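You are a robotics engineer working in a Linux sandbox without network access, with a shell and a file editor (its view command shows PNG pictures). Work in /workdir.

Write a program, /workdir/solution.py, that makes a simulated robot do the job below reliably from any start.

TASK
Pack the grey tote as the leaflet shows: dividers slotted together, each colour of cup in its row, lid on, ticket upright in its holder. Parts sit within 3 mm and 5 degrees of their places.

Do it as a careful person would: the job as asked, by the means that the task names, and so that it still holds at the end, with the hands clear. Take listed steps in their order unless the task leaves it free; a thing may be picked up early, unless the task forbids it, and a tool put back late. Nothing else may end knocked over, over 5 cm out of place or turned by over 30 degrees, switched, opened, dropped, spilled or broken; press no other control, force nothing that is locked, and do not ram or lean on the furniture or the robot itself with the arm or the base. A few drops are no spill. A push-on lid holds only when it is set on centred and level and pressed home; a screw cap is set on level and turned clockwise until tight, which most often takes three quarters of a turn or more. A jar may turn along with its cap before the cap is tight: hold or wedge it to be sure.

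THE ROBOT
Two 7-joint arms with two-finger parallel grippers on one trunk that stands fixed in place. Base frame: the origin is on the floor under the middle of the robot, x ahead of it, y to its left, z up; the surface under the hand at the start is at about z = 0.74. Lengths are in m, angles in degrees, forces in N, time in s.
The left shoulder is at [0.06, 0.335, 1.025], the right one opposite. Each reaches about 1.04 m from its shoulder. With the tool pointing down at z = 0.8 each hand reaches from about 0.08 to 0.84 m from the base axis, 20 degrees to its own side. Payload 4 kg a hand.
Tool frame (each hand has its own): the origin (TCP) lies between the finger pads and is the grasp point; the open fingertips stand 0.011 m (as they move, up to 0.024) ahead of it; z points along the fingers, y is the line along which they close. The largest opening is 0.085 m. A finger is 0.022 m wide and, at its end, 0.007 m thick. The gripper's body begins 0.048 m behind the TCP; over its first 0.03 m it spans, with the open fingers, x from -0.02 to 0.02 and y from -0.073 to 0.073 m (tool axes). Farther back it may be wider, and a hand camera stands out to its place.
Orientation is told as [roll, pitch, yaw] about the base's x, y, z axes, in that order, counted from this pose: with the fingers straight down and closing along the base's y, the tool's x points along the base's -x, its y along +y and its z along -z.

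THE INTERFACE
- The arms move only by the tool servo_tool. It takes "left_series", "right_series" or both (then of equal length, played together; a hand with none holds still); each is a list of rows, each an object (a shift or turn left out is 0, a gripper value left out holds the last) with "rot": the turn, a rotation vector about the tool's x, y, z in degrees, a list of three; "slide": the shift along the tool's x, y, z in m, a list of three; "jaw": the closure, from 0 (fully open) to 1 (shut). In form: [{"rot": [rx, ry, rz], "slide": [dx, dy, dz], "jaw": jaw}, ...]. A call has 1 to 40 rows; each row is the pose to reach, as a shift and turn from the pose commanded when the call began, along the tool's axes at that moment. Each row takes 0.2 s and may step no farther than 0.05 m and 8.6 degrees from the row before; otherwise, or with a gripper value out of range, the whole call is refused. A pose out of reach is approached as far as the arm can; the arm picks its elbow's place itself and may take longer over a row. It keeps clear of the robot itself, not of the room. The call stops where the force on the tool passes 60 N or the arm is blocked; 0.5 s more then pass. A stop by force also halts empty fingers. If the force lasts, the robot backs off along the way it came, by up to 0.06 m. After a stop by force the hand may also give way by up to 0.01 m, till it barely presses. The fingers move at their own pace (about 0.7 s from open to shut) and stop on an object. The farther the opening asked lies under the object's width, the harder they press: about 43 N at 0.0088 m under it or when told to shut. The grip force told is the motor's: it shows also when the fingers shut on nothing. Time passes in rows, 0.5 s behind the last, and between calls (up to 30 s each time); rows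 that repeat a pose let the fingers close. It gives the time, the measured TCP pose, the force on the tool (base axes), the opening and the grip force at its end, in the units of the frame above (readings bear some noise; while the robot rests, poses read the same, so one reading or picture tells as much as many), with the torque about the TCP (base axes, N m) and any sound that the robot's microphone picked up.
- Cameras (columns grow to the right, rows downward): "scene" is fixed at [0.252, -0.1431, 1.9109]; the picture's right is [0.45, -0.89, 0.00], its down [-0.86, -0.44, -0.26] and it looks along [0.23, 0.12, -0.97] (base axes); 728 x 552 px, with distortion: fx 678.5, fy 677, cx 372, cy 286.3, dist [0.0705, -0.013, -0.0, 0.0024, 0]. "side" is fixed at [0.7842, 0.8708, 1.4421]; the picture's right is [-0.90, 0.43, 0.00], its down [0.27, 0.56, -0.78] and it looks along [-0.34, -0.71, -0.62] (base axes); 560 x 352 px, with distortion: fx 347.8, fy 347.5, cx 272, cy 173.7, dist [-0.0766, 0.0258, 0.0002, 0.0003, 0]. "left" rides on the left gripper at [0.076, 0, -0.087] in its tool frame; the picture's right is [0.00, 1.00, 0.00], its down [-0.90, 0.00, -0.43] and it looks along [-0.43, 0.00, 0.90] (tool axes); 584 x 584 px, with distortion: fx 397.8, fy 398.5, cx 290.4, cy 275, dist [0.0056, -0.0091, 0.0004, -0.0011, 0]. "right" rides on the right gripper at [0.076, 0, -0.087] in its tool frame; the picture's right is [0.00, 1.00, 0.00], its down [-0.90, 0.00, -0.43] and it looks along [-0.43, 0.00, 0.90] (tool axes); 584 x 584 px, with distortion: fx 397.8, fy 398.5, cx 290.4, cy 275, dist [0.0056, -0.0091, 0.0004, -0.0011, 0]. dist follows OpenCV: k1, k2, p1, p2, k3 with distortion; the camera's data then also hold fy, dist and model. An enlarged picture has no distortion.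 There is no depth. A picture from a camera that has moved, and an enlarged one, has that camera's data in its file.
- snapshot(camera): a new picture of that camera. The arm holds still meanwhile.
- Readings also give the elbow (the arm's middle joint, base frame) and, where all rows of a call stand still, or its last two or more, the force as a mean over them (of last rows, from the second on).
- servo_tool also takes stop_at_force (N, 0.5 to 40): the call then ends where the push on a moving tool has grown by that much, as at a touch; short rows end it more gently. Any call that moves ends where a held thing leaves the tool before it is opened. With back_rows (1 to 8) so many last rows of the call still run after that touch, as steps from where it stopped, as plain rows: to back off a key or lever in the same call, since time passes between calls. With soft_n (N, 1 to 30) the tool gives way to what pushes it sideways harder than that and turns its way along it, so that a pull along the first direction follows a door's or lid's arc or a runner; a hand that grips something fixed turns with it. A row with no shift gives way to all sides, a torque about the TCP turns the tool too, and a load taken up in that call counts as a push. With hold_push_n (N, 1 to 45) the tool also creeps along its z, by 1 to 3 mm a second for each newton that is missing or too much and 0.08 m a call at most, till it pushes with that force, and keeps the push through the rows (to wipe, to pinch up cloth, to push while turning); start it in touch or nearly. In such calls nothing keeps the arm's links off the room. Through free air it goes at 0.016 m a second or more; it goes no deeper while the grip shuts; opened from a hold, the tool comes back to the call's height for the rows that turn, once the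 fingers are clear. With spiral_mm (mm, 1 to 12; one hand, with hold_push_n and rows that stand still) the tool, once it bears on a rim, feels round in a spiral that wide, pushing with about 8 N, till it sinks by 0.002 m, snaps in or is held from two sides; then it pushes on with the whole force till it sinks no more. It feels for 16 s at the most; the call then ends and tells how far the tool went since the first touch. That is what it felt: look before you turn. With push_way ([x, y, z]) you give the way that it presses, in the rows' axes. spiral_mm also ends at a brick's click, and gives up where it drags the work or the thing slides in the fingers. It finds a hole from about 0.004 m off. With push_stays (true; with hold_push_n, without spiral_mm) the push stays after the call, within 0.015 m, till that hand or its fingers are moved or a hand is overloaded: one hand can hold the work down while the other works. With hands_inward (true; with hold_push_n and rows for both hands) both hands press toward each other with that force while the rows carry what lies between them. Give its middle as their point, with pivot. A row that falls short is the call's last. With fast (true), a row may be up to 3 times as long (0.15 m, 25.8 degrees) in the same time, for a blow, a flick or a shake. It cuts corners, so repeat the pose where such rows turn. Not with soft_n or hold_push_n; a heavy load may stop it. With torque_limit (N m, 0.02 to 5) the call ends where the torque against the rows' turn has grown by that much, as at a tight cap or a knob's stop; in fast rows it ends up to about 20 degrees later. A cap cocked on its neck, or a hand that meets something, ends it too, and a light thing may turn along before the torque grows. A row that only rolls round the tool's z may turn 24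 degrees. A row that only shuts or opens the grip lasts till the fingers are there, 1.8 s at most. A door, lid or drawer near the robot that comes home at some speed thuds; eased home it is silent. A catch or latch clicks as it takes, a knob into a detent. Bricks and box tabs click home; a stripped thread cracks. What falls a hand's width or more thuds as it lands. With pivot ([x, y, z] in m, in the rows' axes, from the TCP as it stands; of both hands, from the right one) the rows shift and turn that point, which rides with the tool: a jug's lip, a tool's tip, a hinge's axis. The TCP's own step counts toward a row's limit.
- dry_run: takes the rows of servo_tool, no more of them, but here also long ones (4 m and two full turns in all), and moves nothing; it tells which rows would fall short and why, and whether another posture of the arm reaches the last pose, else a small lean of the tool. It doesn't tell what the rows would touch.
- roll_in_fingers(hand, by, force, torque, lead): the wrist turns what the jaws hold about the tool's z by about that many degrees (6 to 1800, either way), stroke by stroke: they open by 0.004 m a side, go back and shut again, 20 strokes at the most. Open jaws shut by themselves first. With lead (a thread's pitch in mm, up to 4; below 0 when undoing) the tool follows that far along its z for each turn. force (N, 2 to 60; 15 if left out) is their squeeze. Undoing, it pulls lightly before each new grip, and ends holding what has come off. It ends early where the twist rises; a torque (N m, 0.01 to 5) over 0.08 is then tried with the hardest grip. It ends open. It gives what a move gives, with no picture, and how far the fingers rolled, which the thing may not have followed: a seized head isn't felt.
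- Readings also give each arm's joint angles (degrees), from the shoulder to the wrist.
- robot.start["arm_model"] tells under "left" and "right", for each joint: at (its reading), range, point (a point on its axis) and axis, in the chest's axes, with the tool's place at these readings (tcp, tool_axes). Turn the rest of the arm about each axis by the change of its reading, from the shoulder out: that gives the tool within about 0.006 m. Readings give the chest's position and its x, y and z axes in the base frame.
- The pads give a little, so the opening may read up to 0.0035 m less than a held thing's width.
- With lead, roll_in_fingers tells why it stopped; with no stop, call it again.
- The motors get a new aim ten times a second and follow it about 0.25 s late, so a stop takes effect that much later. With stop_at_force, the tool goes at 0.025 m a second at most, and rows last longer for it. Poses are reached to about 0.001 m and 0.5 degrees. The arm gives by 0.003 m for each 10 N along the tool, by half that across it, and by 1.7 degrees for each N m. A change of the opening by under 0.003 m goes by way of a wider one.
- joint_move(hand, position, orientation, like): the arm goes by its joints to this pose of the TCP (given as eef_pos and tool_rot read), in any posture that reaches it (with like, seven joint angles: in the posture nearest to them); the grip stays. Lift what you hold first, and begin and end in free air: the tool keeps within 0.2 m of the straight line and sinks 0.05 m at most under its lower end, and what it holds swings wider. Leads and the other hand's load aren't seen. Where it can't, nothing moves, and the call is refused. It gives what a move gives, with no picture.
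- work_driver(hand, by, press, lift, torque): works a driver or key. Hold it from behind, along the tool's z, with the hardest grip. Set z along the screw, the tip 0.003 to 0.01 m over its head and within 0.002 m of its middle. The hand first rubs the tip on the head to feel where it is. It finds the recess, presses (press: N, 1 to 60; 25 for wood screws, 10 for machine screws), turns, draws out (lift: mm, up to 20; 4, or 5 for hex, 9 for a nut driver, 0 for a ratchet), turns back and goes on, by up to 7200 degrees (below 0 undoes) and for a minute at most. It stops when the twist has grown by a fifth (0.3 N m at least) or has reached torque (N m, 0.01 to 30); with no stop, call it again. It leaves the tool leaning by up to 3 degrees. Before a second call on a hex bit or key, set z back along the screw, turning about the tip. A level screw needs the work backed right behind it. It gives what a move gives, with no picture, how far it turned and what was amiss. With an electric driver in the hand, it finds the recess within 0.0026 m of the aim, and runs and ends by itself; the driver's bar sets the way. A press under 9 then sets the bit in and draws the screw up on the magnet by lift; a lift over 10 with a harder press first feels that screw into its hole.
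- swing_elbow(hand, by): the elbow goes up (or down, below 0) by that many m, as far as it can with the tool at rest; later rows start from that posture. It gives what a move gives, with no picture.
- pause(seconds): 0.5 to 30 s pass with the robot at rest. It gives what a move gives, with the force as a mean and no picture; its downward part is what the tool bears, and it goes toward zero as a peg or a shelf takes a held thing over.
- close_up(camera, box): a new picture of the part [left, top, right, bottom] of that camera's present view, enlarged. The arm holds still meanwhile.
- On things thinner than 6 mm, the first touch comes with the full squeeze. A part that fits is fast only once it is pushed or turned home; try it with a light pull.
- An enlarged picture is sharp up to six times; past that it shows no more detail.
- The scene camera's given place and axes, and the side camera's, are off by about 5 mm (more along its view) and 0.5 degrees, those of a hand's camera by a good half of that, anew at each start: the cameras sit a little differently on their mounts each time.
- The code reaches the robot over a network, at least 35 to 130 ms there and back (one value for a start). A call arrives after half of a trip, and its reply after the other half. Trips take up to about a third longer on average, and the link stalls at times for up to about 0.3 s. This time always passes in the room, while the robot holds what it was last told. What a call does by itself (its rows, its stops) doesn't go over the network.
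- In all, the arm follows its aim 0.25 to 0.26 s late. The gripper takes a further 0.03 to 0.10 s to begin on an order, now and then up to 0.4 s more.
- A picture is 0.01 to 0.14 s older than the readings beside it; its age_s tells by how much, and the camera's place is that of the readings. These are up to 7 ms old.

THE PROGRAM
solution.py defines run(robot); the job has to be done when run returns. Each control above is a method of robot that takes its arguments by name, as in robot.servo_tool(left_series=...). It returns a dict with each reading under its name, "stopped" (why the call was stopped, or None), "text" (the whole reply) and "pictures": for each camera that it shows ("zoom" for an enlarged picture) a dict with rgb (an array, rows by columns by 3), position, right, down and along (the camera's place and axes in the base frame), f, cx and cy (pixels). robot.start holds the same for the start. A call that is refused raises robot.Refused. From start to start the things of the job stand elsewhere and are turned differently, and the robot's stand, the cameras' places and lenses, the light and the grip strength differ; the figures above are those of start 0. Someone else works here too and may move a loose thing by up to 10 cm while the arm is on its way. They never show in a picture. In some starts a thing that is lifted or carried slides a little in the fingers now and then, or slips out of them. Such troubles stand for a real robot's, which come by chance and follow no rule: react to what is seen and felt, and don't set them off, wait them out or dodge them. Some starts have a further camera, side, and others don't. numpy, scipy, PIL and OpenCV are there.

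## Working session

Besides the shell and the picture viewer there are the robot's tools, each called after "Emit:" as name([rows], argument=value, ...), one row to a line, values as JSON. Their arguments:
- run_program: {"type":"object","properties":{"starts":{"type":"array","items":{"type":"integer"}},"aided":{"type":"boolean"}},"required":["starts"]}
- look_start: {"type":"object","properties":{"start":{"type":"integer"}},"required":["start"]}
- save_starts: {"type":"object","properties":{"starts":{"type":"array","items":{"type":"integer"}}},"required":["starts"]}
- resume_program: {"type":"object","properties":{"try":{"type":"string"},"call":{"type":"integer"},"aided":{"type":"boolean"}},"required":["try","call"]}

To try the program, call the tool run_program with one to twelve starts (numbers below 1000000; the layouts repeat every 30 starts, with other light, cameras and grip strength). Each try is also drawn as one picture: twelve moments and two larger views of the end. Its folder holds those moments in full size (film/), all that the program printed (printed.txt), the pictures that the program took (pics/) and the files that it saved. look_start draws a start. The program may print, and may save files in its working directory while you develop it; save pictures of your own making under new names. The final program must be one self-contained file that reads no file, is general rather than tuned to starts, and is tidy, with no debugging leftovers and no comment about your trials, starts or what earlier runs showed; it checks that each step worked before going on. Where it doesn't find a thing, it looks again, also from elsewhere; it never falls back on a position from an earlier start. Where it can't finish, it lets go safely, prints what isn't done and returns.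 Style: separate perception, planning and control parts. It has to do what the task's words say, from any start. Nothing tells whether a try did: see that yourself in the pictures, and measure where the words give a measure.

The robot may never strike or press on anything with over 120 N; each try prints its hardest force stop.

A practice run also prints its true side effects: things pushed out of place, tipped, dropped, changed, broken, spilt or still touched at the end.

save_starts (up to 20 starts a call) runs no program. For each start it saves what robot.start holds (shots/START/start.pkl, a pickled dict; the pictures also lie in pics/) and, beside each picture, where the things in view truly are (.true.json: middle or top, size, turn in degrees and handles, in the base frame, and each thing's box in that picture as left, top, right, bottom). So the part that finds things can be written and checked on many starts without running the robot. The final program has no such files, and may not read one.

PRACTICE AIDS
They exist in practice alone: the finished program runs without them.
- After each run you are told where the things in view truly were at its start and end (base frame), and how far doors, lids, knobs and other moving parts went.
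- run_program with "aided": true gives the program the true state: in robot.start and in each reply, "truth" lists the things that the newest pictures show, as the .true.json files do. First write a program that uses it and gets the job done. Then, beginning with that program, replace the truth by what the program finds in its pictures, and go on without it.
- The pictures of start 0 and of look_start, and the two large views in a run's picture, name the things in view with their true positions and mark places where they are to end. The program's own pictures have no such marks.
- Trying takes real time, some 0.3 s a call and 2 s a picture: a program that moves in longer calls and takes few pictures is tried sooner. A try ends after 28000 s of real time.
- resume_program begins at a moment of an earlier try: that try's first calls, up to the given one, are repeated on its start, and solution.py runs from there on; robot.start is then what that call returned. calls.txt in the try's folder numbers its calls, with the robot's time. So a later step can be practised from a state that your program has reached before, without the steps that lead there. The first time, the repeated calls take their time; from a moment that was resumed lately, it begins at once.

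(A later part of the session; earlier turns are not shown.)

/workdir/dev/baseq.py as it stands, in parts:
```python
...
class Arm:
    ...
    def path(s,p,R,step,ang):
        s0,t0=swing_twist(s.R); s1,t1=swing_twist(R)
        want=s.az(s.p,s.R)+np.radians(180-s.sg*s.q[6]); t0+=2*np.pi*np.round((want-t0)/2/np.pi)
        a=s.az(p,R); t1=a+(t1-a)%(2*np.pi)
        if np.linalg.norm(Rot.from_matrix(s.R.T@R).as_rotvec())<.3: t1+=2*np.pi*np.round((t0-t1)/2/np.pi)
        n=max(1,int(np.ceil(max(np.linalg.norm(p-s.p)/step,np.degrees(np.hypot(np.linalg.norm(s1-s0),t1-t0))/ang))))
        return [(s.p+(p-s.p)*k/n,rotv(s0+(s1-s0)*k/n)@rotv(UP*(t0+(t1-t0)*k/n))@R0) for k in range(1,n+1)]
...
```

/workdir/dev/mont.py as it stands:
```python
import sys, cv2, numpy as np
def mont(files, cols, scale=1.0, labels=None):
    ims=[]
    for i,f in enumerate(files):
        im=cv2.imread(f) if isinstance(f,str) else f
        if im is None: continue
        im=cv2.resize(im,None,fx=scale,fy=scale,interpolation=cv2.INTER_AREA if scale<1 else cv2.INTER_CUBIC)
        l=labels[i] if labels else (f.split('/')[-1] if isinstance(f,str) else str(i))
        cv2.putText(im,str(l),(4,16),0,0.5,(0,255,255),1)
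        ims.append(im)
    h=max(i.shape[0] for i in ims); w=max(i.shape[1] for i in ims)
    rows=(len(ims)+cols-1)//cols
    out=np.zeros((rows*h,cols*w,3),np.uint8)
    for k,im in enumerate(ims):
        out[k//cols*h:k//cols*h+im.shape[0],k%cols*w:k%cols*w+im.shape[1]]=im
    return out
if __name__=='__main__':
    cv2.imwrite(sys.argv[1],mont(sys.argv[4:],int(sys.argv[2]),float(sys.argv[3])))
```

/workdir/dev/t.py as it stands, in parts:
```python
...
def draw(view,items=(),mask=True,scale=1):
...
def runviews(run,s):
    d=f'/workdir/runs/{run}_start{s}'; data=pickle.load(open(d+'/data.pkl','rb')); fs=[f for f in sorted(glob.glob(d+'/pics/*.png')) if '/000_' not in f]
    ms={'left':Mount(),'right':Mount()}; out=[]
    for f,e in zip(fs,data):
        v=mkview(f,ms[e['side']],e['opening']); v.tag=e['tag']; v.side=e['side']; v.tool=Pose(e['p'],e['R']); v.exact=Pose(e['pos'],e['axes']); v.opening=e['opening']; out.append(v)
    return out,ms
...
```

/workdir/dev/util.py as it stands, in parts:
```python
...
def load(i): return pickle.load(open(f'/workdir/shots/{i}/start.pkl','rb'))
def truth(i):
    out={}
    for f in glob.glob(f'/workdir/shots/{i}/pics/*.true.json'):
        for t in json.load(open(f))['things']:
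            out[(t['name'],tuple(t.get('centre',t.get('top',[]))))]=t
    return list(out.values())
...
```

```bash
cd /workdir && cat src/e_plan.py src/g_control.py
```

```text
# ================================================================= planning
# -------------------------------------------------------------------- reach

SHOULDERS = {"left": np.array([0.06, 0.335, 1.025]), "right": np.array([0.06, -0.335, 1.025])}
UPPER_ARM, FOREARM, WRIST = 0.421, 0.3143, 0.3095


def strain(side, tool, give=0.0):
    """How awkward a tool pose is for an arm with its elbow up: 0 is easy, inf is out of reach."""
    arm = tool.p - WRIST * tool.R[:, 2] - SHOULDERS[side]
    length = norm(arm)
    if not 0.258 - 0.01 * give < length < 0.724 + 0.008 * give:
        return np.inf
    way = arm / length
    along = (UPPER_ARM ** 2 - FOREARM ** 2 + length ** 2) / (2 * length)
    forearm = unit(arm - way * along - unit(Z - way[2] * way) * np.sqrt(UPPER_ARM ** 2 - along ** 2))
    bend = angle_between(forearm, tool.R[:, 2]) / DEG
    hinge = unit(np.cross(forearm, tool.R[:, 2]))
    roll = abs(np.arctan2(hinge @ tool.R[:, 0], -hinge @ tool.R[:, 1])) / DEG
    square = hinge @ unit(np.cross(Z, way))
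    if not 18 - 10 * give < bend < 110 + 5 * give or roll > 145 + 25 * give or square < 0.35 - 0.3 * give:
        return np.inf
    return (max(0, length - 0.70) * 30 + max(0, 0.30 - length) * 15 + max(0, roll - 90) / 70
            + max(0, bend - 100) / 20 + max(0, 35 - bend) / 30 + max(0, 0.8 - square))


def bearing(side, tool):
    """Heading from the shoulder to the wrist."""
    return heading(tool.p - WRIST * tool.R[:, 2] - SHOULDERS[side])


def pointing(twist, lean=(0, 0, 0)):
    """Tool axes: pointing down, twisted about the vertical, then leant."""
    return turn(lean) @ turn(Z * twist) @ DOWN


def lean_and_twist(side, tool):
    """Inverse of pointing; the twist is unwrapped to the range that the wrist can roll through."""
    lean = swing(Z, -tool.R[:, 2])
    twist, ahead = heading((turn(-lean) @ tool.R @ DOWN)[:, 0]), bearing(side, tool)
    return lean, ahead + (twist - ahead) % (2 * np.pi)


def between(side, start, goal, stride, swivel, start_twist=None):
    """Tool poses from start to goal, no farther apart than stride and swivel."""
    (lean0, twist0), (lean1, twist1) = lean_and_twist(side, start), lean_and_twist(side, goal)
    if start_twist is not None:
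        twist0 = start_twist + wrap(twist0 - start_twist)
    turning = norm(lean1 - lean0) + abs(twist1 - twist0)
    count = max(1, int(np.ceil(max(norm(goal.p - start.p) / stride, turning / swivel))))
    return [Pose(start.p + (goal.p - start.p) * s, pointing(twist0 + (twist1 - twist0) * s, lean0 + (lean1 - lean0) * s))
            for s in np.arange(1, count + 1) / count]


# ---------------------------------------------------------------- clearance


def cloud(points, spacing):
    """Points along all lines between the corners of a convex thing."""
    lines = [np.linspace(a, b, int(norm(b - a) / spacing) + 2) for a, b in itertools.combinations(points, 2)]
    lines = np.concatenate(lines)
    return lines[np.unique(np.round(lines / spacing), axis=0, return_index=True)[1]]


@functools.lru_cache(maxsize=None)
def hand_cloud(opening):
    return np.concatenate([np.concatenate([part, cloud(part, 4 * MM if part[:, 2].max() > -0.03 else 12 * MM)])
                           for part in hand_parts(opening)])


class Terrain:
    """The height of what stands on the table, with margins of several widths."""

    CELL, LOW, SHAPE = 2 * MM, np.array([0.1, -0.9]), (560, 900)
    MARGINS = (1, 2, 4, 8, 14)

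    def __init__(self, solids, leaflet=None, cloth=()):
        height = np.zeros(self.SHAPE, np.float32)
        for points in sorted(solids, key=lambda points: points[:, 2].max()):
            outline = cv2.convexHull(self.cells(points)[:, ::-1].astype(np.int32))
            cv2.fillConvexPoly(height, outline, float(points[:, 2].max()))
        if len(cloth):
            cells = tuple(self.cells(cloth).T)
            height[cells] = np.maximum(height[cells], TABLE + 0.045)
        if leaflet is not None:
            places = self.LOW + np.moveaxis(np.indices(self.SHAPE), 0, -1) * self.CELL
            local = (places - leaflet.p[:2]) @ leaflet.R[:2, :2]
            under = (local[..., 0] > -0.005) & (local[..., 0] < 0.2) & (np.abs(local[..., 1]) < LEAFLET[1] / 2 + 0.01)
            slope = TABLE + np.minimum((local[..., 0] + 0.012) / LEAFLET[0], 1.05) * LEAFLET[2]
            height = np.maximum(height, (slope * under).astype(np.float32))
        self.height = height

    def cells(self, points):
        return np.clip(np.round((points[:, :2] - self.LOW) / self.CELL).astype(int), 0, np.array(self.SHAPE) - 1)

    def widened(self):
        return [cv2.dilate(self.height, cv2.getStructuringElement(cv2.MORPH_ELLIPSE, (2 * m + 1, 2 * m + 1)))
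                for m in self.MARGINS]

    def room(self, points, floor=TABLE + BOARD + 2 * MM):
        """The widest margin that these points keep from all things; 0 if they touch one."""
        if points[:, 2].min() < floor:
            return 0.0
        cells, room = tuple(self.cells(points).T), 0.0
        for margin, height in zip(self.MARGINS, self.widened):
            if (points[:, 2] - height[cells]).min() < margin * self.CELL * 0.6:
                break
            room = margin * self.CELL
        return room

    def crowding(self, points, floor=TABLE + BOARD + 2 * MM):
        """A cost for little room; inf for none."""
        room = self.room(points, floor)
        return 6 * MM / room if room else np.inf


def route(side, start, goal, terrain, points):
    """Waypoints that take the hand, given as points, to the goal in the clear; None if there are none."""
    least = min(16 * MM, terrain.room(start(points)), terrain.room(goal(points)))

    def passable(way):
        steps = [step for a, b in zip([start] + way, way) for step in between(side, a, b, 0.02, 8 * DEG)]
        return all(terrain.room(step(points)) >= least and strain(side, step, 1) < np.inf for step in steps)

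    def raised(pose, height, back=0.0):
        return pose.shifted(Z * max(0, height - pose.p[2]) - level(bearing(side, pose)) * back)

    ways = [[goal]]
    for back in (0, 0.04, 0.12):
        ways += [[raised(start, height, back), raised(goal, height, back), goal] for height in (0.88, 0.93, 1.0)]
    middle = SHOULDERS[side] + level((bearing(side, start) + bearing(side, goal)) / 2) * 0.48
    twist = (lean_and_twist(side, start)[1] + lean_and_twist(side, goal)[1]) / 2
    ways += [[raised(start, 0.9, back), Pose((*middle[:2], height), pointing(twist)), raised(goal, 0.9, back), goal]
             for back in (0, 0.03) for height in (0.93, 1.05)]
    return next(filter(passable, ways), None)


# --------------------------------------------------------------- viewpoints

SIGHT = CAMERA.R @ unit(np.array([0, -0.24, 1]))


def viewpoint(side, now, target, distance, terrain, points, slant=(0, 0, 0), twist=None):
    """A tool pose from which the camera has the target in the free part of its picture.

    slant is the wished level offset of the camera per unit of height over the
    target, and twist the wished twist (the present one if left out).
    """
    wished, back = unit(Z + slant), unit((SHOULDERS[side] - target) * (1, 1, 0))
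    present = lean_and_twist(side, now)[1]
    across = np.cross(Z, back)
    ways = [unit(wished + back * b + across * a) for b in (0, 0.2, 0.45, 0.8, 1.3, -0.25) for a in (0, -0.3, 0.3)]
    options = []
    for way, roll in itertools.product(ways, np.arange(45, 316, 22.5) * DEG):
        angle = heading(-back) + roll
        axes = pointing(angle, swing(pointing(angle) @ SIGHT, -way))
        tool = Pose(target + way * distance - axes @ CAMERA.p, axes)
        turning = 0.25 * abs(angle - present) if twist is None else abs(wrap(angle - twist))
        options.append((4 * angle_between(way, wished) + turning + strain(side, tool), tool))
    for cost, tool in sorted(options, key=lambda option: option[0]):
        if cost < np.inf and terrain.room(tool(points)) >= 16 * MM:
            return tool
    return None


# ================================================================== control


class Setback(Exception):
    """A step went wrong; the scene has to be looked at again before going on."""


class Lost(Setback):
    """What the hand held has left it."""


def jaw_for(opening):
    """The closure that gives this opening."""
    return float(np.interp(opening / MM, (0, 13, 16.7, 25.5, 34.4, 55.5, 59.5, 85), (1, 0.845, 0.8, 0.7, 0.6, 0.35, 0.3, 0)))


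class Arm:
    """One arm: its readings, its moves and its camera."""

    def __init__(self, robot, side):
        self.robot, self.side, self.mount = robot, side, Mount()
        self.read(robot.start)

    def read(self, reply):
        def value(name):
            return reply[f"{self.side}_{name}"]

        axes = Rotation.from_euler("xyz", value("tool_rot"), degrees=True).as_matrix()
        self.tool = Pose(value("eef_pos"), axes @ DOWN)
        self.opening, self.force = value("width"), np.array(value("wrist_force"))
        roll = value("joint angles")[6] * DEG
        self.twist = bearing(self.side, self.tool) + np.pi + (-roll if self.side == "left" else roll)

    def send(self, rows, **options):
        """Plays rows; tells why they were stopped, if they were."""
        reply = self.robot.servo_tool(**{f"{self.side}_series": rows}, **options)
        self.read(reply)
        if "left the tool" in (reply["stopped"] or ""):
            raise Lost("it slipped out of the fingers")
        return reply["stopped"]

    def follow(self, poses, opening=None, **options):
        for first in range(0, len(poses), 20):
            steps = [self.tool.step_to(pose) for pose in poses[first:first + 20]]
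            rows = [{"slide": step[:3].tolist(), "rot": (step[3:] / DEG).tolist()} for step in steps]
            if opening is not None:
                rows[0]["jaw"] = jaw_for(opening)
            stopped = self.send(rows, **options)
            if stopped:
                return stopped
        return None

    def move(self, *goals, stride=0.035, opening=None):
        """Moves through free air by way of these poses."""
        poses, start, twist = [], self.tool, self.twist
        for goal in goals:
            poses += between(self.side, start, goal, stride, 7 * DEG, twist)
            start, twist = goal, None
        stopped = self.follow(poses, opening)
        if stopped or norm(self.tool.p - start.p) > 0.02:
            raise Setback(f"the {self.side} arm did not get there: {stopped}")

    def feel(self, goal, force):
        """Moves slowly to the goal; tells whether it met this force on the way."""
        return bool(self.follow(between(self.side, self.tool, goal, 0.02, 3 * DEG, self.twist), stop_at_force=force))

    def settle(self, goal, within=0.5 * MM):
        """Corrects what is left of the last move's error."""
        for _ in range(8):
            error = self.tool.step_to(goal)
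            if norm(error[:3] @ self.tool.R[:2].T) < within and norm(error[:3]) < 2 * within \
                    and norm(error[3:]) < 0.3 * DEG:
                break
            self.move(goal, stride=0.005)

    def rise(self, height, stride=0.015):
        self.move(self.tool.shifted(Z * height), stride=stride)

    def set_fingers(self, opening):
        self.send([{"jaw": jaw_for(opening)}])

    def press(self, force, way=-Z, rows=6):
        self.send([{"slide": [0, 0, 0]}] * rows, hold_push_n=force, push_way=(way @ self.tool.R).tolist())

    def look(self):
        picture = self.robot.snapshot(camera=self.side)["pictures"][self.side]
        return View(picture, self.mount, self.opening)
```

```bash
cd /workdir && cat dev/x_collect.py dev/t.py dev/util.py dev/build.sh
```

```text
import pickle
def run(robot):
    L,R=Arm(robot,'left'),Arm(robot,'right'); data=[]
    def snap(arm,tag):
        pic=robot.snapshot(camera=arm.side)['pictures'][arm.side]; v=View(pic,arm.mount,arm.opening)
        data.append(dict(tag=tag,side=arm.side,p=arm.tool.p,R=arm.tool.R,opening=arm.opening,pos=pic['position'],axes=v.given.R)); pickle.dump(data,open('data.pkl','wb'))
        return v
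    def park(arm,op=None):
        s=1 if arm.side=='left' else -1
        g=Pose((0.26,0.62*s,1.02),pointing(s*55*DEG+np.pi))
        arm.move(arm.tool.shifted(Z*max(0,1.0-arm.tool.p[2])),g,opening=op) if arm.tool.p[2]<.99 and strain(arm.side,arm.tool.shifted(Z*(1-arm.tool.p[2])),1)<9 else arm.move(g,opening=op)
    T=Terrain([corners((0.3,-1,0),(1.2,1,0.86)),corners((0.8,-1,0),(1.2,1,1.01))]); pts=hand_cloud(0.0)
    def look(arm,target,dist,tag,**k):
        g=viewpoint(arm.side,arm.tool,np.array(target),dist,T,hand_cloud(round(arm.opening,2)),**k)
        if g is None: print('no view',tag); return []
        w=route(arm.side,arm.tool,g,T,pts)
        if w is None: print('no route',tag); w=[g]
        try: arm.move(*w)
        except Setback as e: print(tag,e)
        return [snap(arm,tag)]
    R.move(Pose((0.26,-0.62,1.02),pointing(125*DEG)),opening=0); L.set_fingers(0)
    views=[]
    for t in ((0.78,0.38),(0.5,0.38),(0.6,0.08)): views+=look(L,(*t,0.76),0.46,'survey',slant=(-0.25*(t[0]>.7),0,0))
    park(L)
    for t in ((0.5,-0.42),(0.8,-0.42),(0.78,-0.1),(0.5,-0.1)): views+=look(R,(*t,0.76),0.46,'survey',slant=(-0.25*(t[0]>.7),0,0))
    tt=[t for t in robot.start['truth'] if 'tote' in t['name']][0]
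    tote=Pose.flat(*tt['centre'][:2],0.74,tt['yaw']*DEG)@Pose((0,.0035,0)); top=tote(Z*TOTE[2]); lf=find_leaflet(views)
    T=Terrain([corners((0.3,-1,0),(1.2,1,0.825))],lf)
    for arm in (R,L):
        if arm is L: park(R)
        a=heading(top-SHOULDERS[arm.side]); n=tote.R[:,1]
        for roll,d,sl in ((270,.26,(0,0,0)),(225,.33,n*.6),(180,.24,(0,0,0)),(180,.42,(0,0,0)),(135,.33,-n*.6),(90,.26,(0,0,0))):
            views+=look(arm,top,d,'cal',slant=sl,twist=a+roll*DEG)
        arm.set_fingers(0.085); snap(arm,'open')
    ds=[t for t in robot.start['truth'] if 'divider' in t['name']]
    c=np.mean([t['centre'] for t in ds],0) if ds else np.array([.5,.36,.77])
    for sl in ((0.25,0,0),(-0.25,0,0)): look(L,c,0.3,'rack',slant=sl,twist=np.pi)
    k=c+[-0.08,-0.11,0.02]
    for sl in ((0.5,0,0),(-0.1,-0.3,0)): look(L,k,0.22,'ticket',slant=sl)
    lid=find_lid(views[:3])
    if lid:
        for sl in ((0,0.3,0),(-0.3,-0.2,0)): look(L,lid.p,0.3,'lid',slant=sl)
    park(L); R.set_fingers(0)
    cs=[t for t in robot.start['truth'] if 'cup' in t['name']]; cs.sort(key=lambda t:-t['tilt'])
    for t in cs[:1]+cs[-5:-4]+cs[-1:]:
        for sl in ((0,0.4,0),(0,-0.2,0)): look(R,t['centre'],0.21,'cup',slant=sl)
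"""helpers for offline tests of the src parts"""
import sys, glob, json, os, re, time
sys.path.insert(0,'/workdir/dev')
import numpy as np, cv2
from util import loadpic, truth, mont
src=''.join(open(f).read() for f in sorted(glob.glob('/workdir/src/*.py')))
open('/tmp/sol.py','w').write(src); sys.path.insert(0,'/tmp')
import importlib, sol
from sol import *
np.set_printoptions(precision=2,suppress=True,linewidth=160)
def mkview(png,mount=None,opening=0.085):
    v=View(loadpic(png),mount or Mount(),opening); v.name=png; return v
def draw(view,items=(),mask=True,scale=1):
    im=np.clip(view.rgb[:,:,::-1]*1.2,0,255).astype(np.uint8).copy()
    if mask: im[view.free<.5,2]=np.minimum(im[view.free<.5,2].astype(int)+50,255)
    im=cv2.resize(im,None,fx=scale,fy=scale,interpolation=cv2.INTER_CUBIC)
    for it in items:
        pose,model=it[:2]; col=it[2] if len(it)>2 else (0,0,255)
        for u,v in (place_edges(view,pose,model)[1]+.5)*scale-.5:
            if 0<=u<im.shape[1]-1 and 0<=v<im.shape[0]-1: im[int(round(v)),int(round(u))]=col
    return im
def survey(s,run='010'):
    d=f'/workdir/runs/{run}_start{s}/pics'; ml,mr=Mount(),Mount()
    return [mkview(f,ml) for f in sorted(glob.glob(d+'/*_left.png'))[1:3]]+[mkview(f,mr) for f in sorted(glob.glob(d+'/*_right.png'))[1:5]]
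def true_tote(s):
    t=[t for t in truth(s%30) if 'tote' in t['name']][0]
    return Pose.flat(*t['centre'][:2],0.74,t['yaw']*DEG)@Pose((0,.0035,0))
def show(p): return f"{np.round(p.p*1000,1)} yaw {p.yaw/DEG:.2f} tilt {p.tilt/DEG:.2f}"
import pickle
def runviews(run,s):
    d=f'/workdir/runs/{run}_start{s}'; data=pickle.load(open(d+'/data.pkl','rb')); fs=[f for f in sorted(glob.glob(d+'/pics/*.png')) if '/000_' not in f]
    ms={'left':Mount(),'right':Mount()}; out=[]
    for f,e in zip(fs,data):
        v=mkview(f,ms[e['side']],e['opening']); v.tag=e['tag']; v.side=e['side']; v.tool=Pose(e['p'],e['R']); v.exact=Pose(e['pos'],e['axes']); v.opening=e['opening']; out.append(v)
    return out,ms
def mstep(m): return np.round(Pose().step_to(m.error)*[1e3,1e3,1e3,57.3,57.3,57.3],2)
import pickle, json, cv2, numpy as np, glob, sys
sys.path.insert(0,'/workdir/dev')
from mont import mont
def load(i): return pickle.load(open(f'/workdir/shots/{i}/start.pkl','rb'))
def truth(i):
    out={}
    for f in glob.glob(f'/workdir/shots/{i}/pics/*.true.json'):
        for t in json.load(open(f))['things']:
            out[(t['name'],tuple(t.get('centre',t.get('top',[]))))]=t
    return list(out.values())
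def loadpic(png):
    d=json.load(open(png[:-4]+'.json'))
    d={k:(np.array(v) if isinstance(v,list) else v) for k,v in d.items()}
    d['rgb']=cv2.imread(png)[:,:,::-1].copy()
    return d
def proj(p,X):
    X=np.asarray(X,float)-p['position']
    z=X@p['along']; x=X@p['right']/z; y=X@p['down']/z
    k=p.get('dist')
    if k is not None:
        r2=x*x+y*y; s=1+k[0]*r2+k[1]*r2*r2+k[4]*r2**3
        x,y=x*s+2*k[2]*x*y+k[3]*(r2+2*x*x), y*s+k[2]*(r2+2*y*y)+2*k[3]*x*y
    return np.stack([p['f']*x+p['cx'],p.get('fy',p['f'])*y+p['cy']],-1)
def top(p,z=0.76,x0=0.2,x1=1.05,y0=-0.7,y1=0.65,res=0.002):
    xs=np.arange(x1,x0,-res); ys=np.arange(y1,y0,-res)
    X,Y=np.meshgrid(xs,ys,indexing='ij')
    uv=proj(p,np.stack([X,Y,np.full_like(X,z)],-1)).astype(np.float32)
    return cv2.remap(p['rgb'],uv[...,0],uv[...,1],cv2.INTER_CUBIC)[:,:,::-1].copy()
#!/bin/bash
# usage: dev/build.sh [extra.py]  -> solution.py
cd /workdir; cat src/*.py "$@" > solution.py; python3 -m py_compile solution.py && rm -rf __pycache__ && wc -l solution.py
```

View /workdir/start0/pics/000_scene.png

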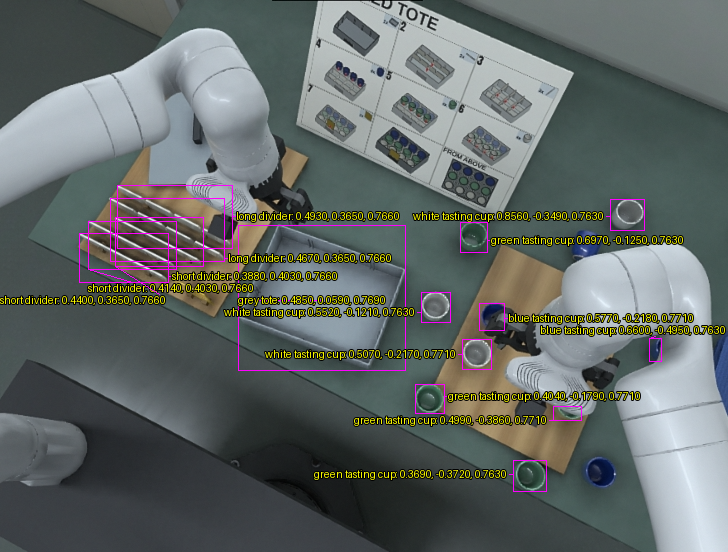

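```bash
cd /workdir && ls runs/ runs/013_start6 runs/013_start6/pics | head -120; cat runs/013_start6/printed.txt; head -c 1500 runs/013_start6/calls.txt; python3 -c "
import sys; sys.path.insert(0,'dev')
from util import *
for t in truth(6): print(t)
"
```

```text
runs/:
003_start0
004_start0
005_start0
006_start0
007_start0
008_start0
008_start2
008_start5
009_start0
010_start1
010_start11
010_start13
010_start18
010_start2
010_start3
010_start5
010_start7
011_start1
011_start3
012_start2
012_start3
013_start1
013_start11
013_start12
013_start15
013_start19
013_start4
013_start6
013_start9

runs/013_start6:
calls.txt
data.pkl
film
film.png
pics
printed.txt
solution.py

runs/013_start6/pics:
000_left.json
000_left.png
000_right.json
000_right.png
000_scene.json
000_scene.png
000_side.json
000_side.png
007_left.json
007_left.png
009_left.json
009_left.png
012_left.json
012_left.png
016_right.json
016_right.png
018_right.json
018_right.png
021_right.json
021_right.png
023_right.json
023_right.png
027_right.json
027_right.png
029_right.json
029_right.png
032_right.json
032_right.png
034_right.json
034_right.png
036_right.json
036_right.png
039_right.json
039_right.png
041_right.json
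041_right.png
048_left.json
048_left.png
050_left.json
050_left.png
053_left.json
053_left.png
055_left.json
055_left.png
057_left.json
057_left.png
060_left.json
060_left.png
062_left.json
062_left.png
065_left.json
065_left.png
067_left.json
067_left.png
070_left.json
070_left.png
072_left.json
072_left.png
075_left.json
075_left.png
077_left.json
077_left.png
083_right.json
083_right.png
085_right.json
085_right.png
087_right.json
087_right.png
090_right.json
090_right.png
092_right.json
092_right.png
095_right.json
095_right.png
1 5.1 s servo_tool
2 8.5 s servo_tool
3 9.9 s servo_tool
4 14.7 s servo_tool
5 14.8 s snapshot
6 17.0 s servo_tool
7 17.1 s snapshot
8 20.7 s servo_tool
9 20.8 s snapshot
10 25.6 s servo_tool
11 28.5 s servo_tool
12 28.6 s snapshot
13 31.1 s servo_tool
14 31.2 s snapshot
15 34.0 s servo_tool
16 34.1 s snapshot
17 36.3 s servo_tool
18 36.4 s snapshot
19 41.8 s servo_tool
20 42.8 s servo_tool
21 42.9 s snapshot
22 45.5 s servo_tool
23 45.6 s snapshot
24 48.7 s servo_tool
25 48.8 s snapshot
26 50.8 s servo_tool
27 50.9 s snapshot
28 53.6 s servo_tool
29 53.7 s snapshot
30 55.7 s servo_tool
31 55.8 s snapshot
32 57.5 s servo_tool
33 57.6 s snapshot
34 62.3 s servo_tool
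35 64.3 s servo_tool
36 69.3 s servo_tool
37 71.3 s servo_tool
38 71.4 s snapshot
39 74.2 s servo_tool
40 74.3 s snapshot
41 77.5 s servo_tool
42 77.6 s snapshot
43 79.5 s servo_tool
44 79.6 s snapshot
45 81.7 s servo_tool
46 81.8 s snapshot
47 83.7 s servo_tool
48 83.8 s snapshot
49 85.5 s servo_tool
50 85.6 s snapshot
51 88.7 s servo_tool
52 88.8 s snapshot
53 91.3 s servo_tool
54 91.5 s snapshot
55 94.0 s servo_tool
56 94.1 s snapshot
57 96.1 s servo_tool
58 96.2 s snapshot
59 100.9 s servo_tool
60 101.0 s snapshot
61 103.2 s servo_tool
62 103.3 s snapshot
63 107.9 s servo_tool
64 110.3 s servo_tool
65 114.3 s servo_tool
66 114.5 s snapshot
67 116.5 s servo_tool
68 116.6 s snapshot
69 119.1 s servo_tool
70 119.2 s snapshot
71 121.2 s servo_tool
72 121.3 s snapshot
73 125.0 s servo_tool
74 125.1 s snapshot
75 128{'name': 'grey tote', 'centre': [0.687, -0.044, 0.769], 'size': [0.235, 0.184, 0.058], 'yaw': 79.0, 'tilt': 0, 'foot_top_z': [0.74, 0.798], 'box': [106, 356, 332, 524]}
{'name': 'long divider', 'centre': [0.568, 0.267, 0.766], 'size': [0.228, 0.003, 0.036], 'yaw': -91.0, 'tilt': 0, 'foot_top_z': [0.748, 0.784], 'box': [389, 349, 603, 376]}
{'name': 'long divider', 'centre': [0.595, 0.266, 0.766], 'size': [0.228, 0.003, 0.036], 'yaw': -91.0, 'tilt': 0, 'foot_top_z': [0.748, 0.784], 'box': [387, 368, 603, 396]}
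{'name': 'short divider', 'centre': [0.489, 0.306, 0.766], 'size': [0.17, 0.003, 0.036], 'yaw': -91.0, 'tilt': 0, 'foot_top_z': [0.748, 0.784], 'box': [465, 287, 603, 310]}
{'name': 'short divider', 'centre': [0.516, 0.305, 0.766], 'size': [0.17, 0.003, 0.036], 'yaw': -91.0, 'tilt': 0, 'foot_top_z': [0.748, 0.784], 'box': [460, 309, 603, 333]}
{'name': 'short divider', 'centre': [0.542, 0.267, 0.766], 'size': [0.17, 0.003, 0.036], 'yaw': -91.0, 'tilt': 0, 'foot_top_z': [0.748, 0.784], 'box': [420, 329, 594, 355]}
{'name': 'white tasting cup', 'centre': [0.688, -0.294, 0.771], 'size': [0.046, 0.046, 0.046], 'yaw': 31.0, 'tilt': 0, 'foot_top_z': [0.748, 0.794], 'box': [-24, 424, 23, 457]}
{'name': 'white tasting cup', 'centre': [0.847, -0.589, 0.763], 'size': [0.046, 0.046, 0.046], 'yaw': 78.0, 'tilt': 0, 'foot_top_z': [0.74, 0.786]}
{'name': 'white tasting cup', 'centre': [0.946, -0.404, 0.763], 'size': [0.046, 0.046, 0.046], 'yaw': 86.0, 'tilt': 0, 'foot_top_z': [0.74, 0.786], 'box': [-23, 559, -15, 588]}
{'name': 'white tasting cup', 'centre': [0.554, -0.39, 0.771], 'size': [0.046, 0.046, 0.046], 'yaw': 160.0, 'tilt': 0, 'foot_top_z': [0.748, 0.794]}
{'name': 'green tasting cup', 'centre': [0.523, -0.113, 0.763], 'size': [0.046, 0.046, 0.046], 'yaw': -54.0, 'tilt': 0, 'foot_top_z': [0.74, 0.786], 'box': [105, 301, 161, 355]}
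{'name': 'green tasting cup', 'centre': [0.698, -0.589, 0.763], 'size': [0.046, 0.046, 0.046], 'yaw': -62.0, 'tilt': 0, 'foot_top_z': [0.74, 0.786]}
{'name': 'green tasting cup', 'centre': [0.566, -0.475, 0.771], 'size': [0.046, 0.046, 0.046], 'yaw': -142.0, 'tilt': 0, 'foot_top_z': [0.748, 0.794]}
{'name': 'green tasting cup', 'centre': [0.87, -0.44, 0.763], 'size': [0.046, 0.046, 0.046], 'yaw': -99.0, 'tilt': 0, 'foot_top_z': [0.74, 0.786]}
{'name': 'blue tasting cup', 'centre': [0.507, -0.221, 0.763], 'size': [0.046, 0.046, 0.046], 'yaw': 65.0, 'tilt': 0, 'foot_top_z': [0.74, 0.786], 'box': [-14, 288, 55, 345]}
{'name': 'blue tasting cup', 'centre': [0.47, -0.494, 0.763], 'size': [0.046, 0.046, 0.046], 'yaw': -85.0, 'tilt': 0, 'foot_top_z': [0.74, 0.786]}
```

```bash
cd /workdir && cat > /tmp/t1.py <<'E'
import sys; sys.path.insert(0,'/workdir/dev')
from t import *
ims=[]
for s in (1,4,15):
    vs,ms=runviews('013',s)
    for v in vs:
        if v.tag=='survey': ims.append(cv2.resize(draw(v),None,fx=.47,fy=.47,interpolation=cv2.INTER_AREA))
rows=[np.hstack(ims[i*7:(i+1)*7]) for i in range(3)]
cv2.imwrite('v/a.png',np.vstack(rows))
E
python3 /tmp/t1.py; cat start0/pics/000_right.json; python3 -c "
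import pickle; d=pickle.load(open('shots/6/start.pkl','rb')); print(d.keys()); print(d['text'][:1500]); print(d['arm_model']['left'])"
```

```text
{"position": [0.397, -0.267, 1.162], "right": [0.0008, 1.0, -0.0022], "down": [0.9027, 0.0002, 0.4304], "along": [0.4304, -0.0023, -0.9027], "f": 397.8, "cx": 290.4, "cy": 275.0, "fy": 398.5, "dist": [0.0056, -0.0091, 0.0004, -0.0011, 0], "model": "radial", "age_s": 0.025}dict_keys(['stopped', 'text', 'time_s', 'left_eef_pos', 'left_tool_rot', 'left_wrist_force', 'left_moment', 'left_width', 'left_grasp_force', 'left_joint angles', 'left_elbow', 'right_eef_pos', 'right_tool_rot', 'right_wrist_force', 'right_moment', 'right_width', 'right_grasp_force', 'right_joint angles', 'right_elbow', 'chest position', 'chest axes', 'pictures', 'arm_model'])
time_s: 0.0
left_eef_pos: [0.3739, 0.0408, 1.0214]
left_tool_rot: [0.1, -0.2, 0.0]
left_wrist_force: [0.1, 0.0, 0.5]
left_moment: [-0.02, 0.0, 0.0]
left_width: 0.0852
left_grasp_force: 0.1
left_joint angles: [28.6, 18.9, -19.3, 89.6, 6.6, 72.6, 131.0]
left_elbow: [0.1817, 0.2719, 1.422]
right_eef_pos: [0.4619, -0.2865, 1.0241]
right_tool_rot: [0.0, 0.0, 0.0]
right_wrist_force: [-0.2, -0.7, 0.4]
right_moment: [0.04, 0.0, -0.04]
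right_width: 0.0852
right_grasp_force: 0.0
right_joint angles: [-41.2, 33.4, -76.9, 92.2, 32.8, 80.9, 141.0]
right_elbow: [0.2281, -0.4853, 1.3804]
chest position: [-0.0001, 0.0, 1.0248]
chest axes: [[1.0, 0.0004, 0.0], [-0.0004, 1.0, 0.0], [0.0, 0.0, 1.0]]
{'at': [28.59, 18.86, -19.35, 89.56, 6.64, 72.6, 131.03], 'range': [[-175.0, 175.0], [-126.0, 126.0], [-175.0, 175.0], [2.0, 145.0], [-175.0, 175.0], [-117.0, 117.0], [-175.0, 175.0]], 'point': [[0.06, 0.33, -0.1284], [0.0626, 0.3347, 0.0], [0.1253, 0.3078, 0.1991], [0.1804, 0.2709, 0.3989], [0.3066, 0.1166, 0.3375], [0.373, 0.0403, 0.3059], [0.3734, 0.0404, 0.1385]], 'axis': [[0.0, 0.0, -1.0], [0.4785, 0.8781, 0.0], [0.2838, -0.1547, 0.9463], [0.7268, 0.6785, -0.1071], [0.6276, -0.7193, -0.2977], [0.7542, 0.6567, 0.0034], [0.0034, 0.0012, -1.0]], 'slides': [False, False, False, False, False, False, False], 'tcp': [0.3739, 0.0406, -0.0036], 'tool_axes': [[-1.0, -0.0003, -0.0034], [-0.0003, 1.0, 0.0012], [0.0034, 0.0012, -1.0]]}
```

View /workdir/v/a.png

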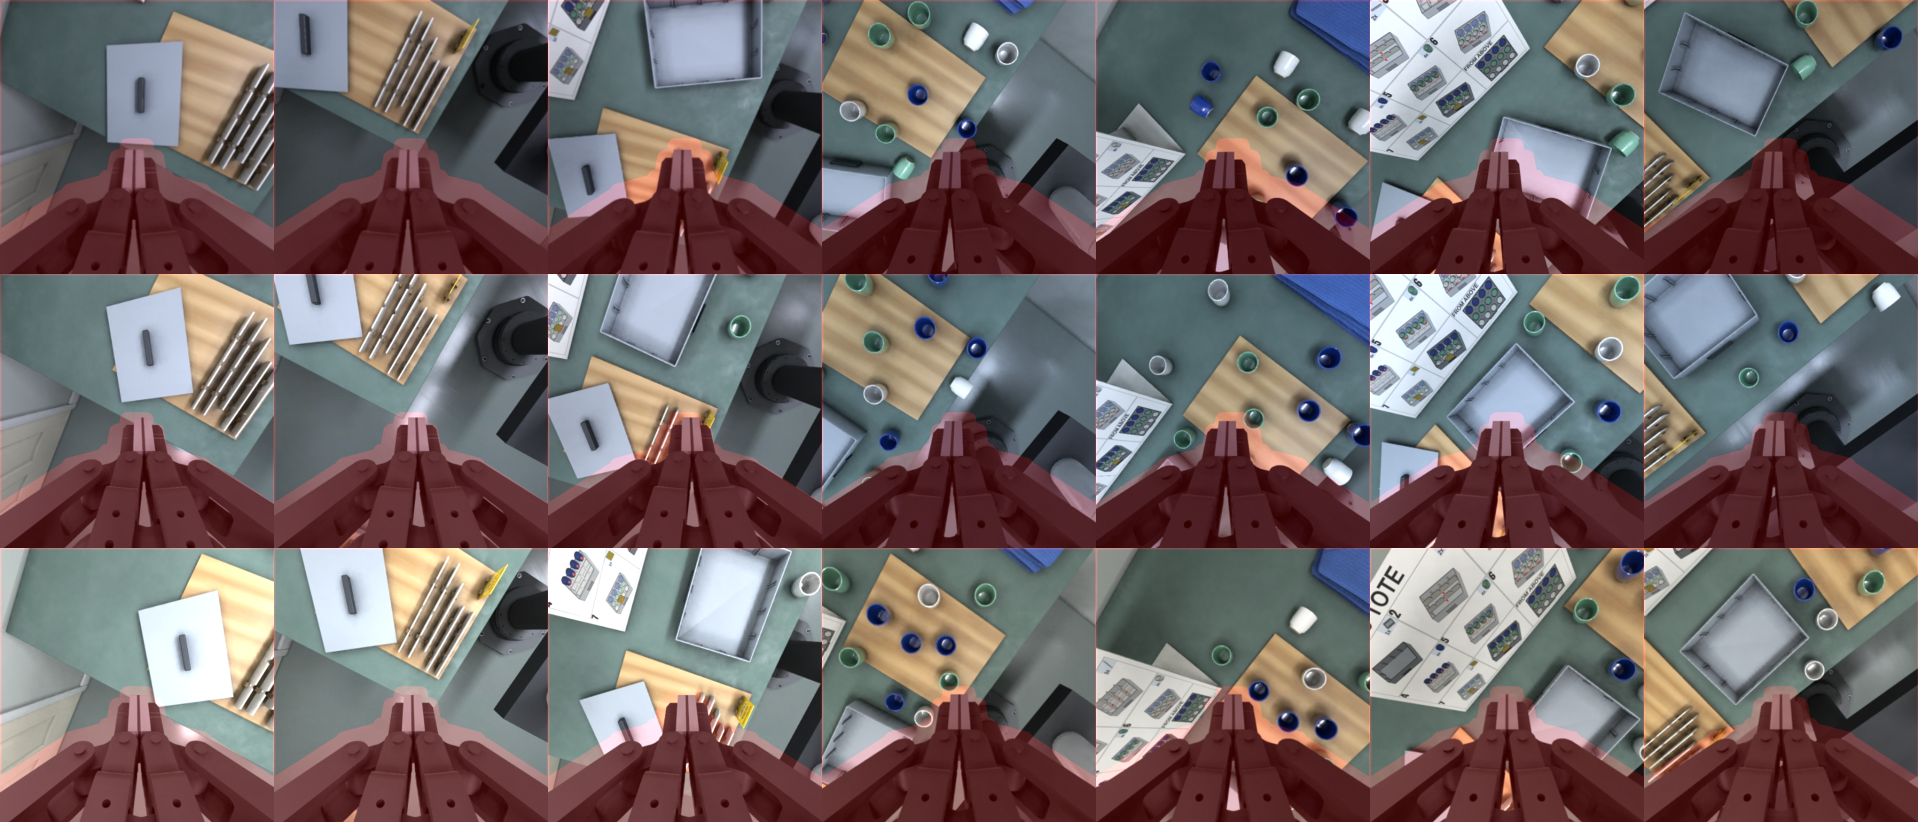

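```bash
cd /workdir && tail -n 48 runs/012_start2/solution.py; cat > /tmp/t1.py <<'E'
import sys; sys.path.insert(0,'/workdir/dev')
from t import *
ims=[]
for s in (1,4):
    vs,ms=runviews('013',s)
    for v in vs:
        if v.tag in('rack','ticket'): ims.append(draw(v,mask=False)[:340,50:540])
rows=[np.hstack(ims[i*4:(i+1)*4]) for i in range(2)]
cv2.imwrite('v/a.png',np.vstack(rows))
E
python3 /tmp/t1.py
```

```text
    def go(s,p,R=None,jaw=None,step=0.04,ang=7.5,**kw):
        R=s.R if R is None else R; p=np.array(p,float)
        P=s.path(p,R,step,ang)
        while P:
            part,P=P[:22],P[22:]
            rows=[{'slide':(s.R.T@(a-s.p)).tolist(),'rot':Rot.from_matrix(s.R.T@b).as_rotvec(degrees=True).tolist()} for a,b in part]
            if jaw is not None:
                for o in rows:o['jaw']=jaw
            d=s.r.servo_tool(**{s.side+'_series':rows},**kw); s.sync(d)
            if d['stopped']: break
        e=s.p-p; er=Rot.from_matrix(s.R@R.T).as_rotvec(degrees=True)
        if 0: print(s.side[0],np.round(p,4),'err',np.round(e*1000,1),np.round(er,1),'F',d[s.side+'_wrist_force'],'w',d[s.side+'_width'],np.round(s.q).astype(int),d['stopped'] or '')
        if np.linalg.norm(e)>.02 and not kw: raise RuntimeError(d['text'])
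        return d
    def jaw(s,j):
        d=s.r.servo_tool(**{s.side+'_series':[{'jaw':j}]}); s.sync(d)
        if 0: print(s.side[0],'jaw',j,d[s.side+'_width'],d[s.side+'_grasp_force'],d[s.side+'_wrist_force'],d[s.side+'_moment'],d.get('sound',''))
        return d
    def snap(s,box=None):
        return s.r.close_up(camera=s.side,box=box) if box else s.r.snapshot(camera=s.side)
def look(A,target,dist,pitch,yaw,roll=0,up=0.0):
    R=rpy(roll,pitch,yaw); al=ALONG+up*np.array([-0.903,0,-0.43]); al/=np.linalg.norm(al)
    A.go(np.array(target)-R@(CAM+dist*al),R)
def settle(A,p,M):
    for k in range(8):
        if np.linalg.norm(A.p-p)<.0006: break
        A.go(p,M)
def run(robot):
    R=Arm(robot,'right')
    R.go([0.5,-0.3,1.1],rpy(0,0,-180))
    T=robot.snapshot(camera='scene')['truth']
    cs=[t for t in T if 'cup' in t['name'] and t['tilt']<5]
    cs.sort(key=lambda t:np.linalg.norm(np.array(t['centre'])[:2]-[0.55,-0.35]))
    def tr(t,at):
        Ts=[u for u in R.snap()['truth'] if t['name']==u['name']]
        return min(Ts,key=lambda u:np.linalg.norm(np.array(u['centre'])-at))
    k=0
    for depth,jaw,pit,rol in [(.018,.7,0,0),(.026,.7,0,0),(.034,.7,0,0),(.026,.8,0,0),(.034,.82,0,0),(.018,.8,0,0),(.026,.7,10,0),(.026,.8,10,0),(.018,.8,16,0),(.026,.8,16,0),(.026,.8,0,10),(.018,.8,0,15),(.014,.7,25,0)]:
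        t=cs[k%3]; k+=1; c=np.array(t['centre'])
        M=rpy(0,0,-180)@rotv(np.radians([rol,-pit,0])); mid=c+UP*(0.023-(depth-.007)/2)
        p=mid-M[:,2]*(0.0245-0.007-(depth-.007)/2)
        R.go(p+UP*0.1,M,jaw=1); R.go(p+UP*(depth+.005),M,step=.02); settle(R,p+UP*(depth+.005),M); d=R.go(p,M,step=0.02,stop_at_force=5); st=d['stopped']; settle(R,p,M)
        e0=R.p-p; R.jaw(jaw); d=R.last; w=d['right_width']; g=d['right_grasp_force']; F=d['right_wrist_force']; p1=R.p.copy()
        R.go(p+UP*0.08,M,step=.02); R.go(p+[0,.1,.08],M); R.go(p+UP*0.08,M); w2=R.last['right_width']; u=tr(t,R.p); e=np.array(u['centre'])-R.p-(c-p)
        R.go(p+UP*0.012,M,step=.02); settle(R,p+UP*.012,M); d=R.go(p-UP*0.004,M,step=0.005,stop_at_force=4); e1=R.p-p; R.jaw(1); R.go(R.p+UP*0.07,step=.02)
        v=tr(t,c)
        print(f"d{depth*1e3:.0f} j{jaw} p{pit} r{rol} {st or ''} e0",np.round(e0*1e3,1),f"w {w*1e3:.1f}>{w2*1e3:.1f} g{g} F{F} hand",np.round(e*1e3),'tilt',u['tilt'],'e1',np.round(e1*1e3,1),'end',np.round((np.array(v['centre'])-c-e1*[1,1,0])*1e3),v['tilt'])
        t['centre']=v['centre']
```

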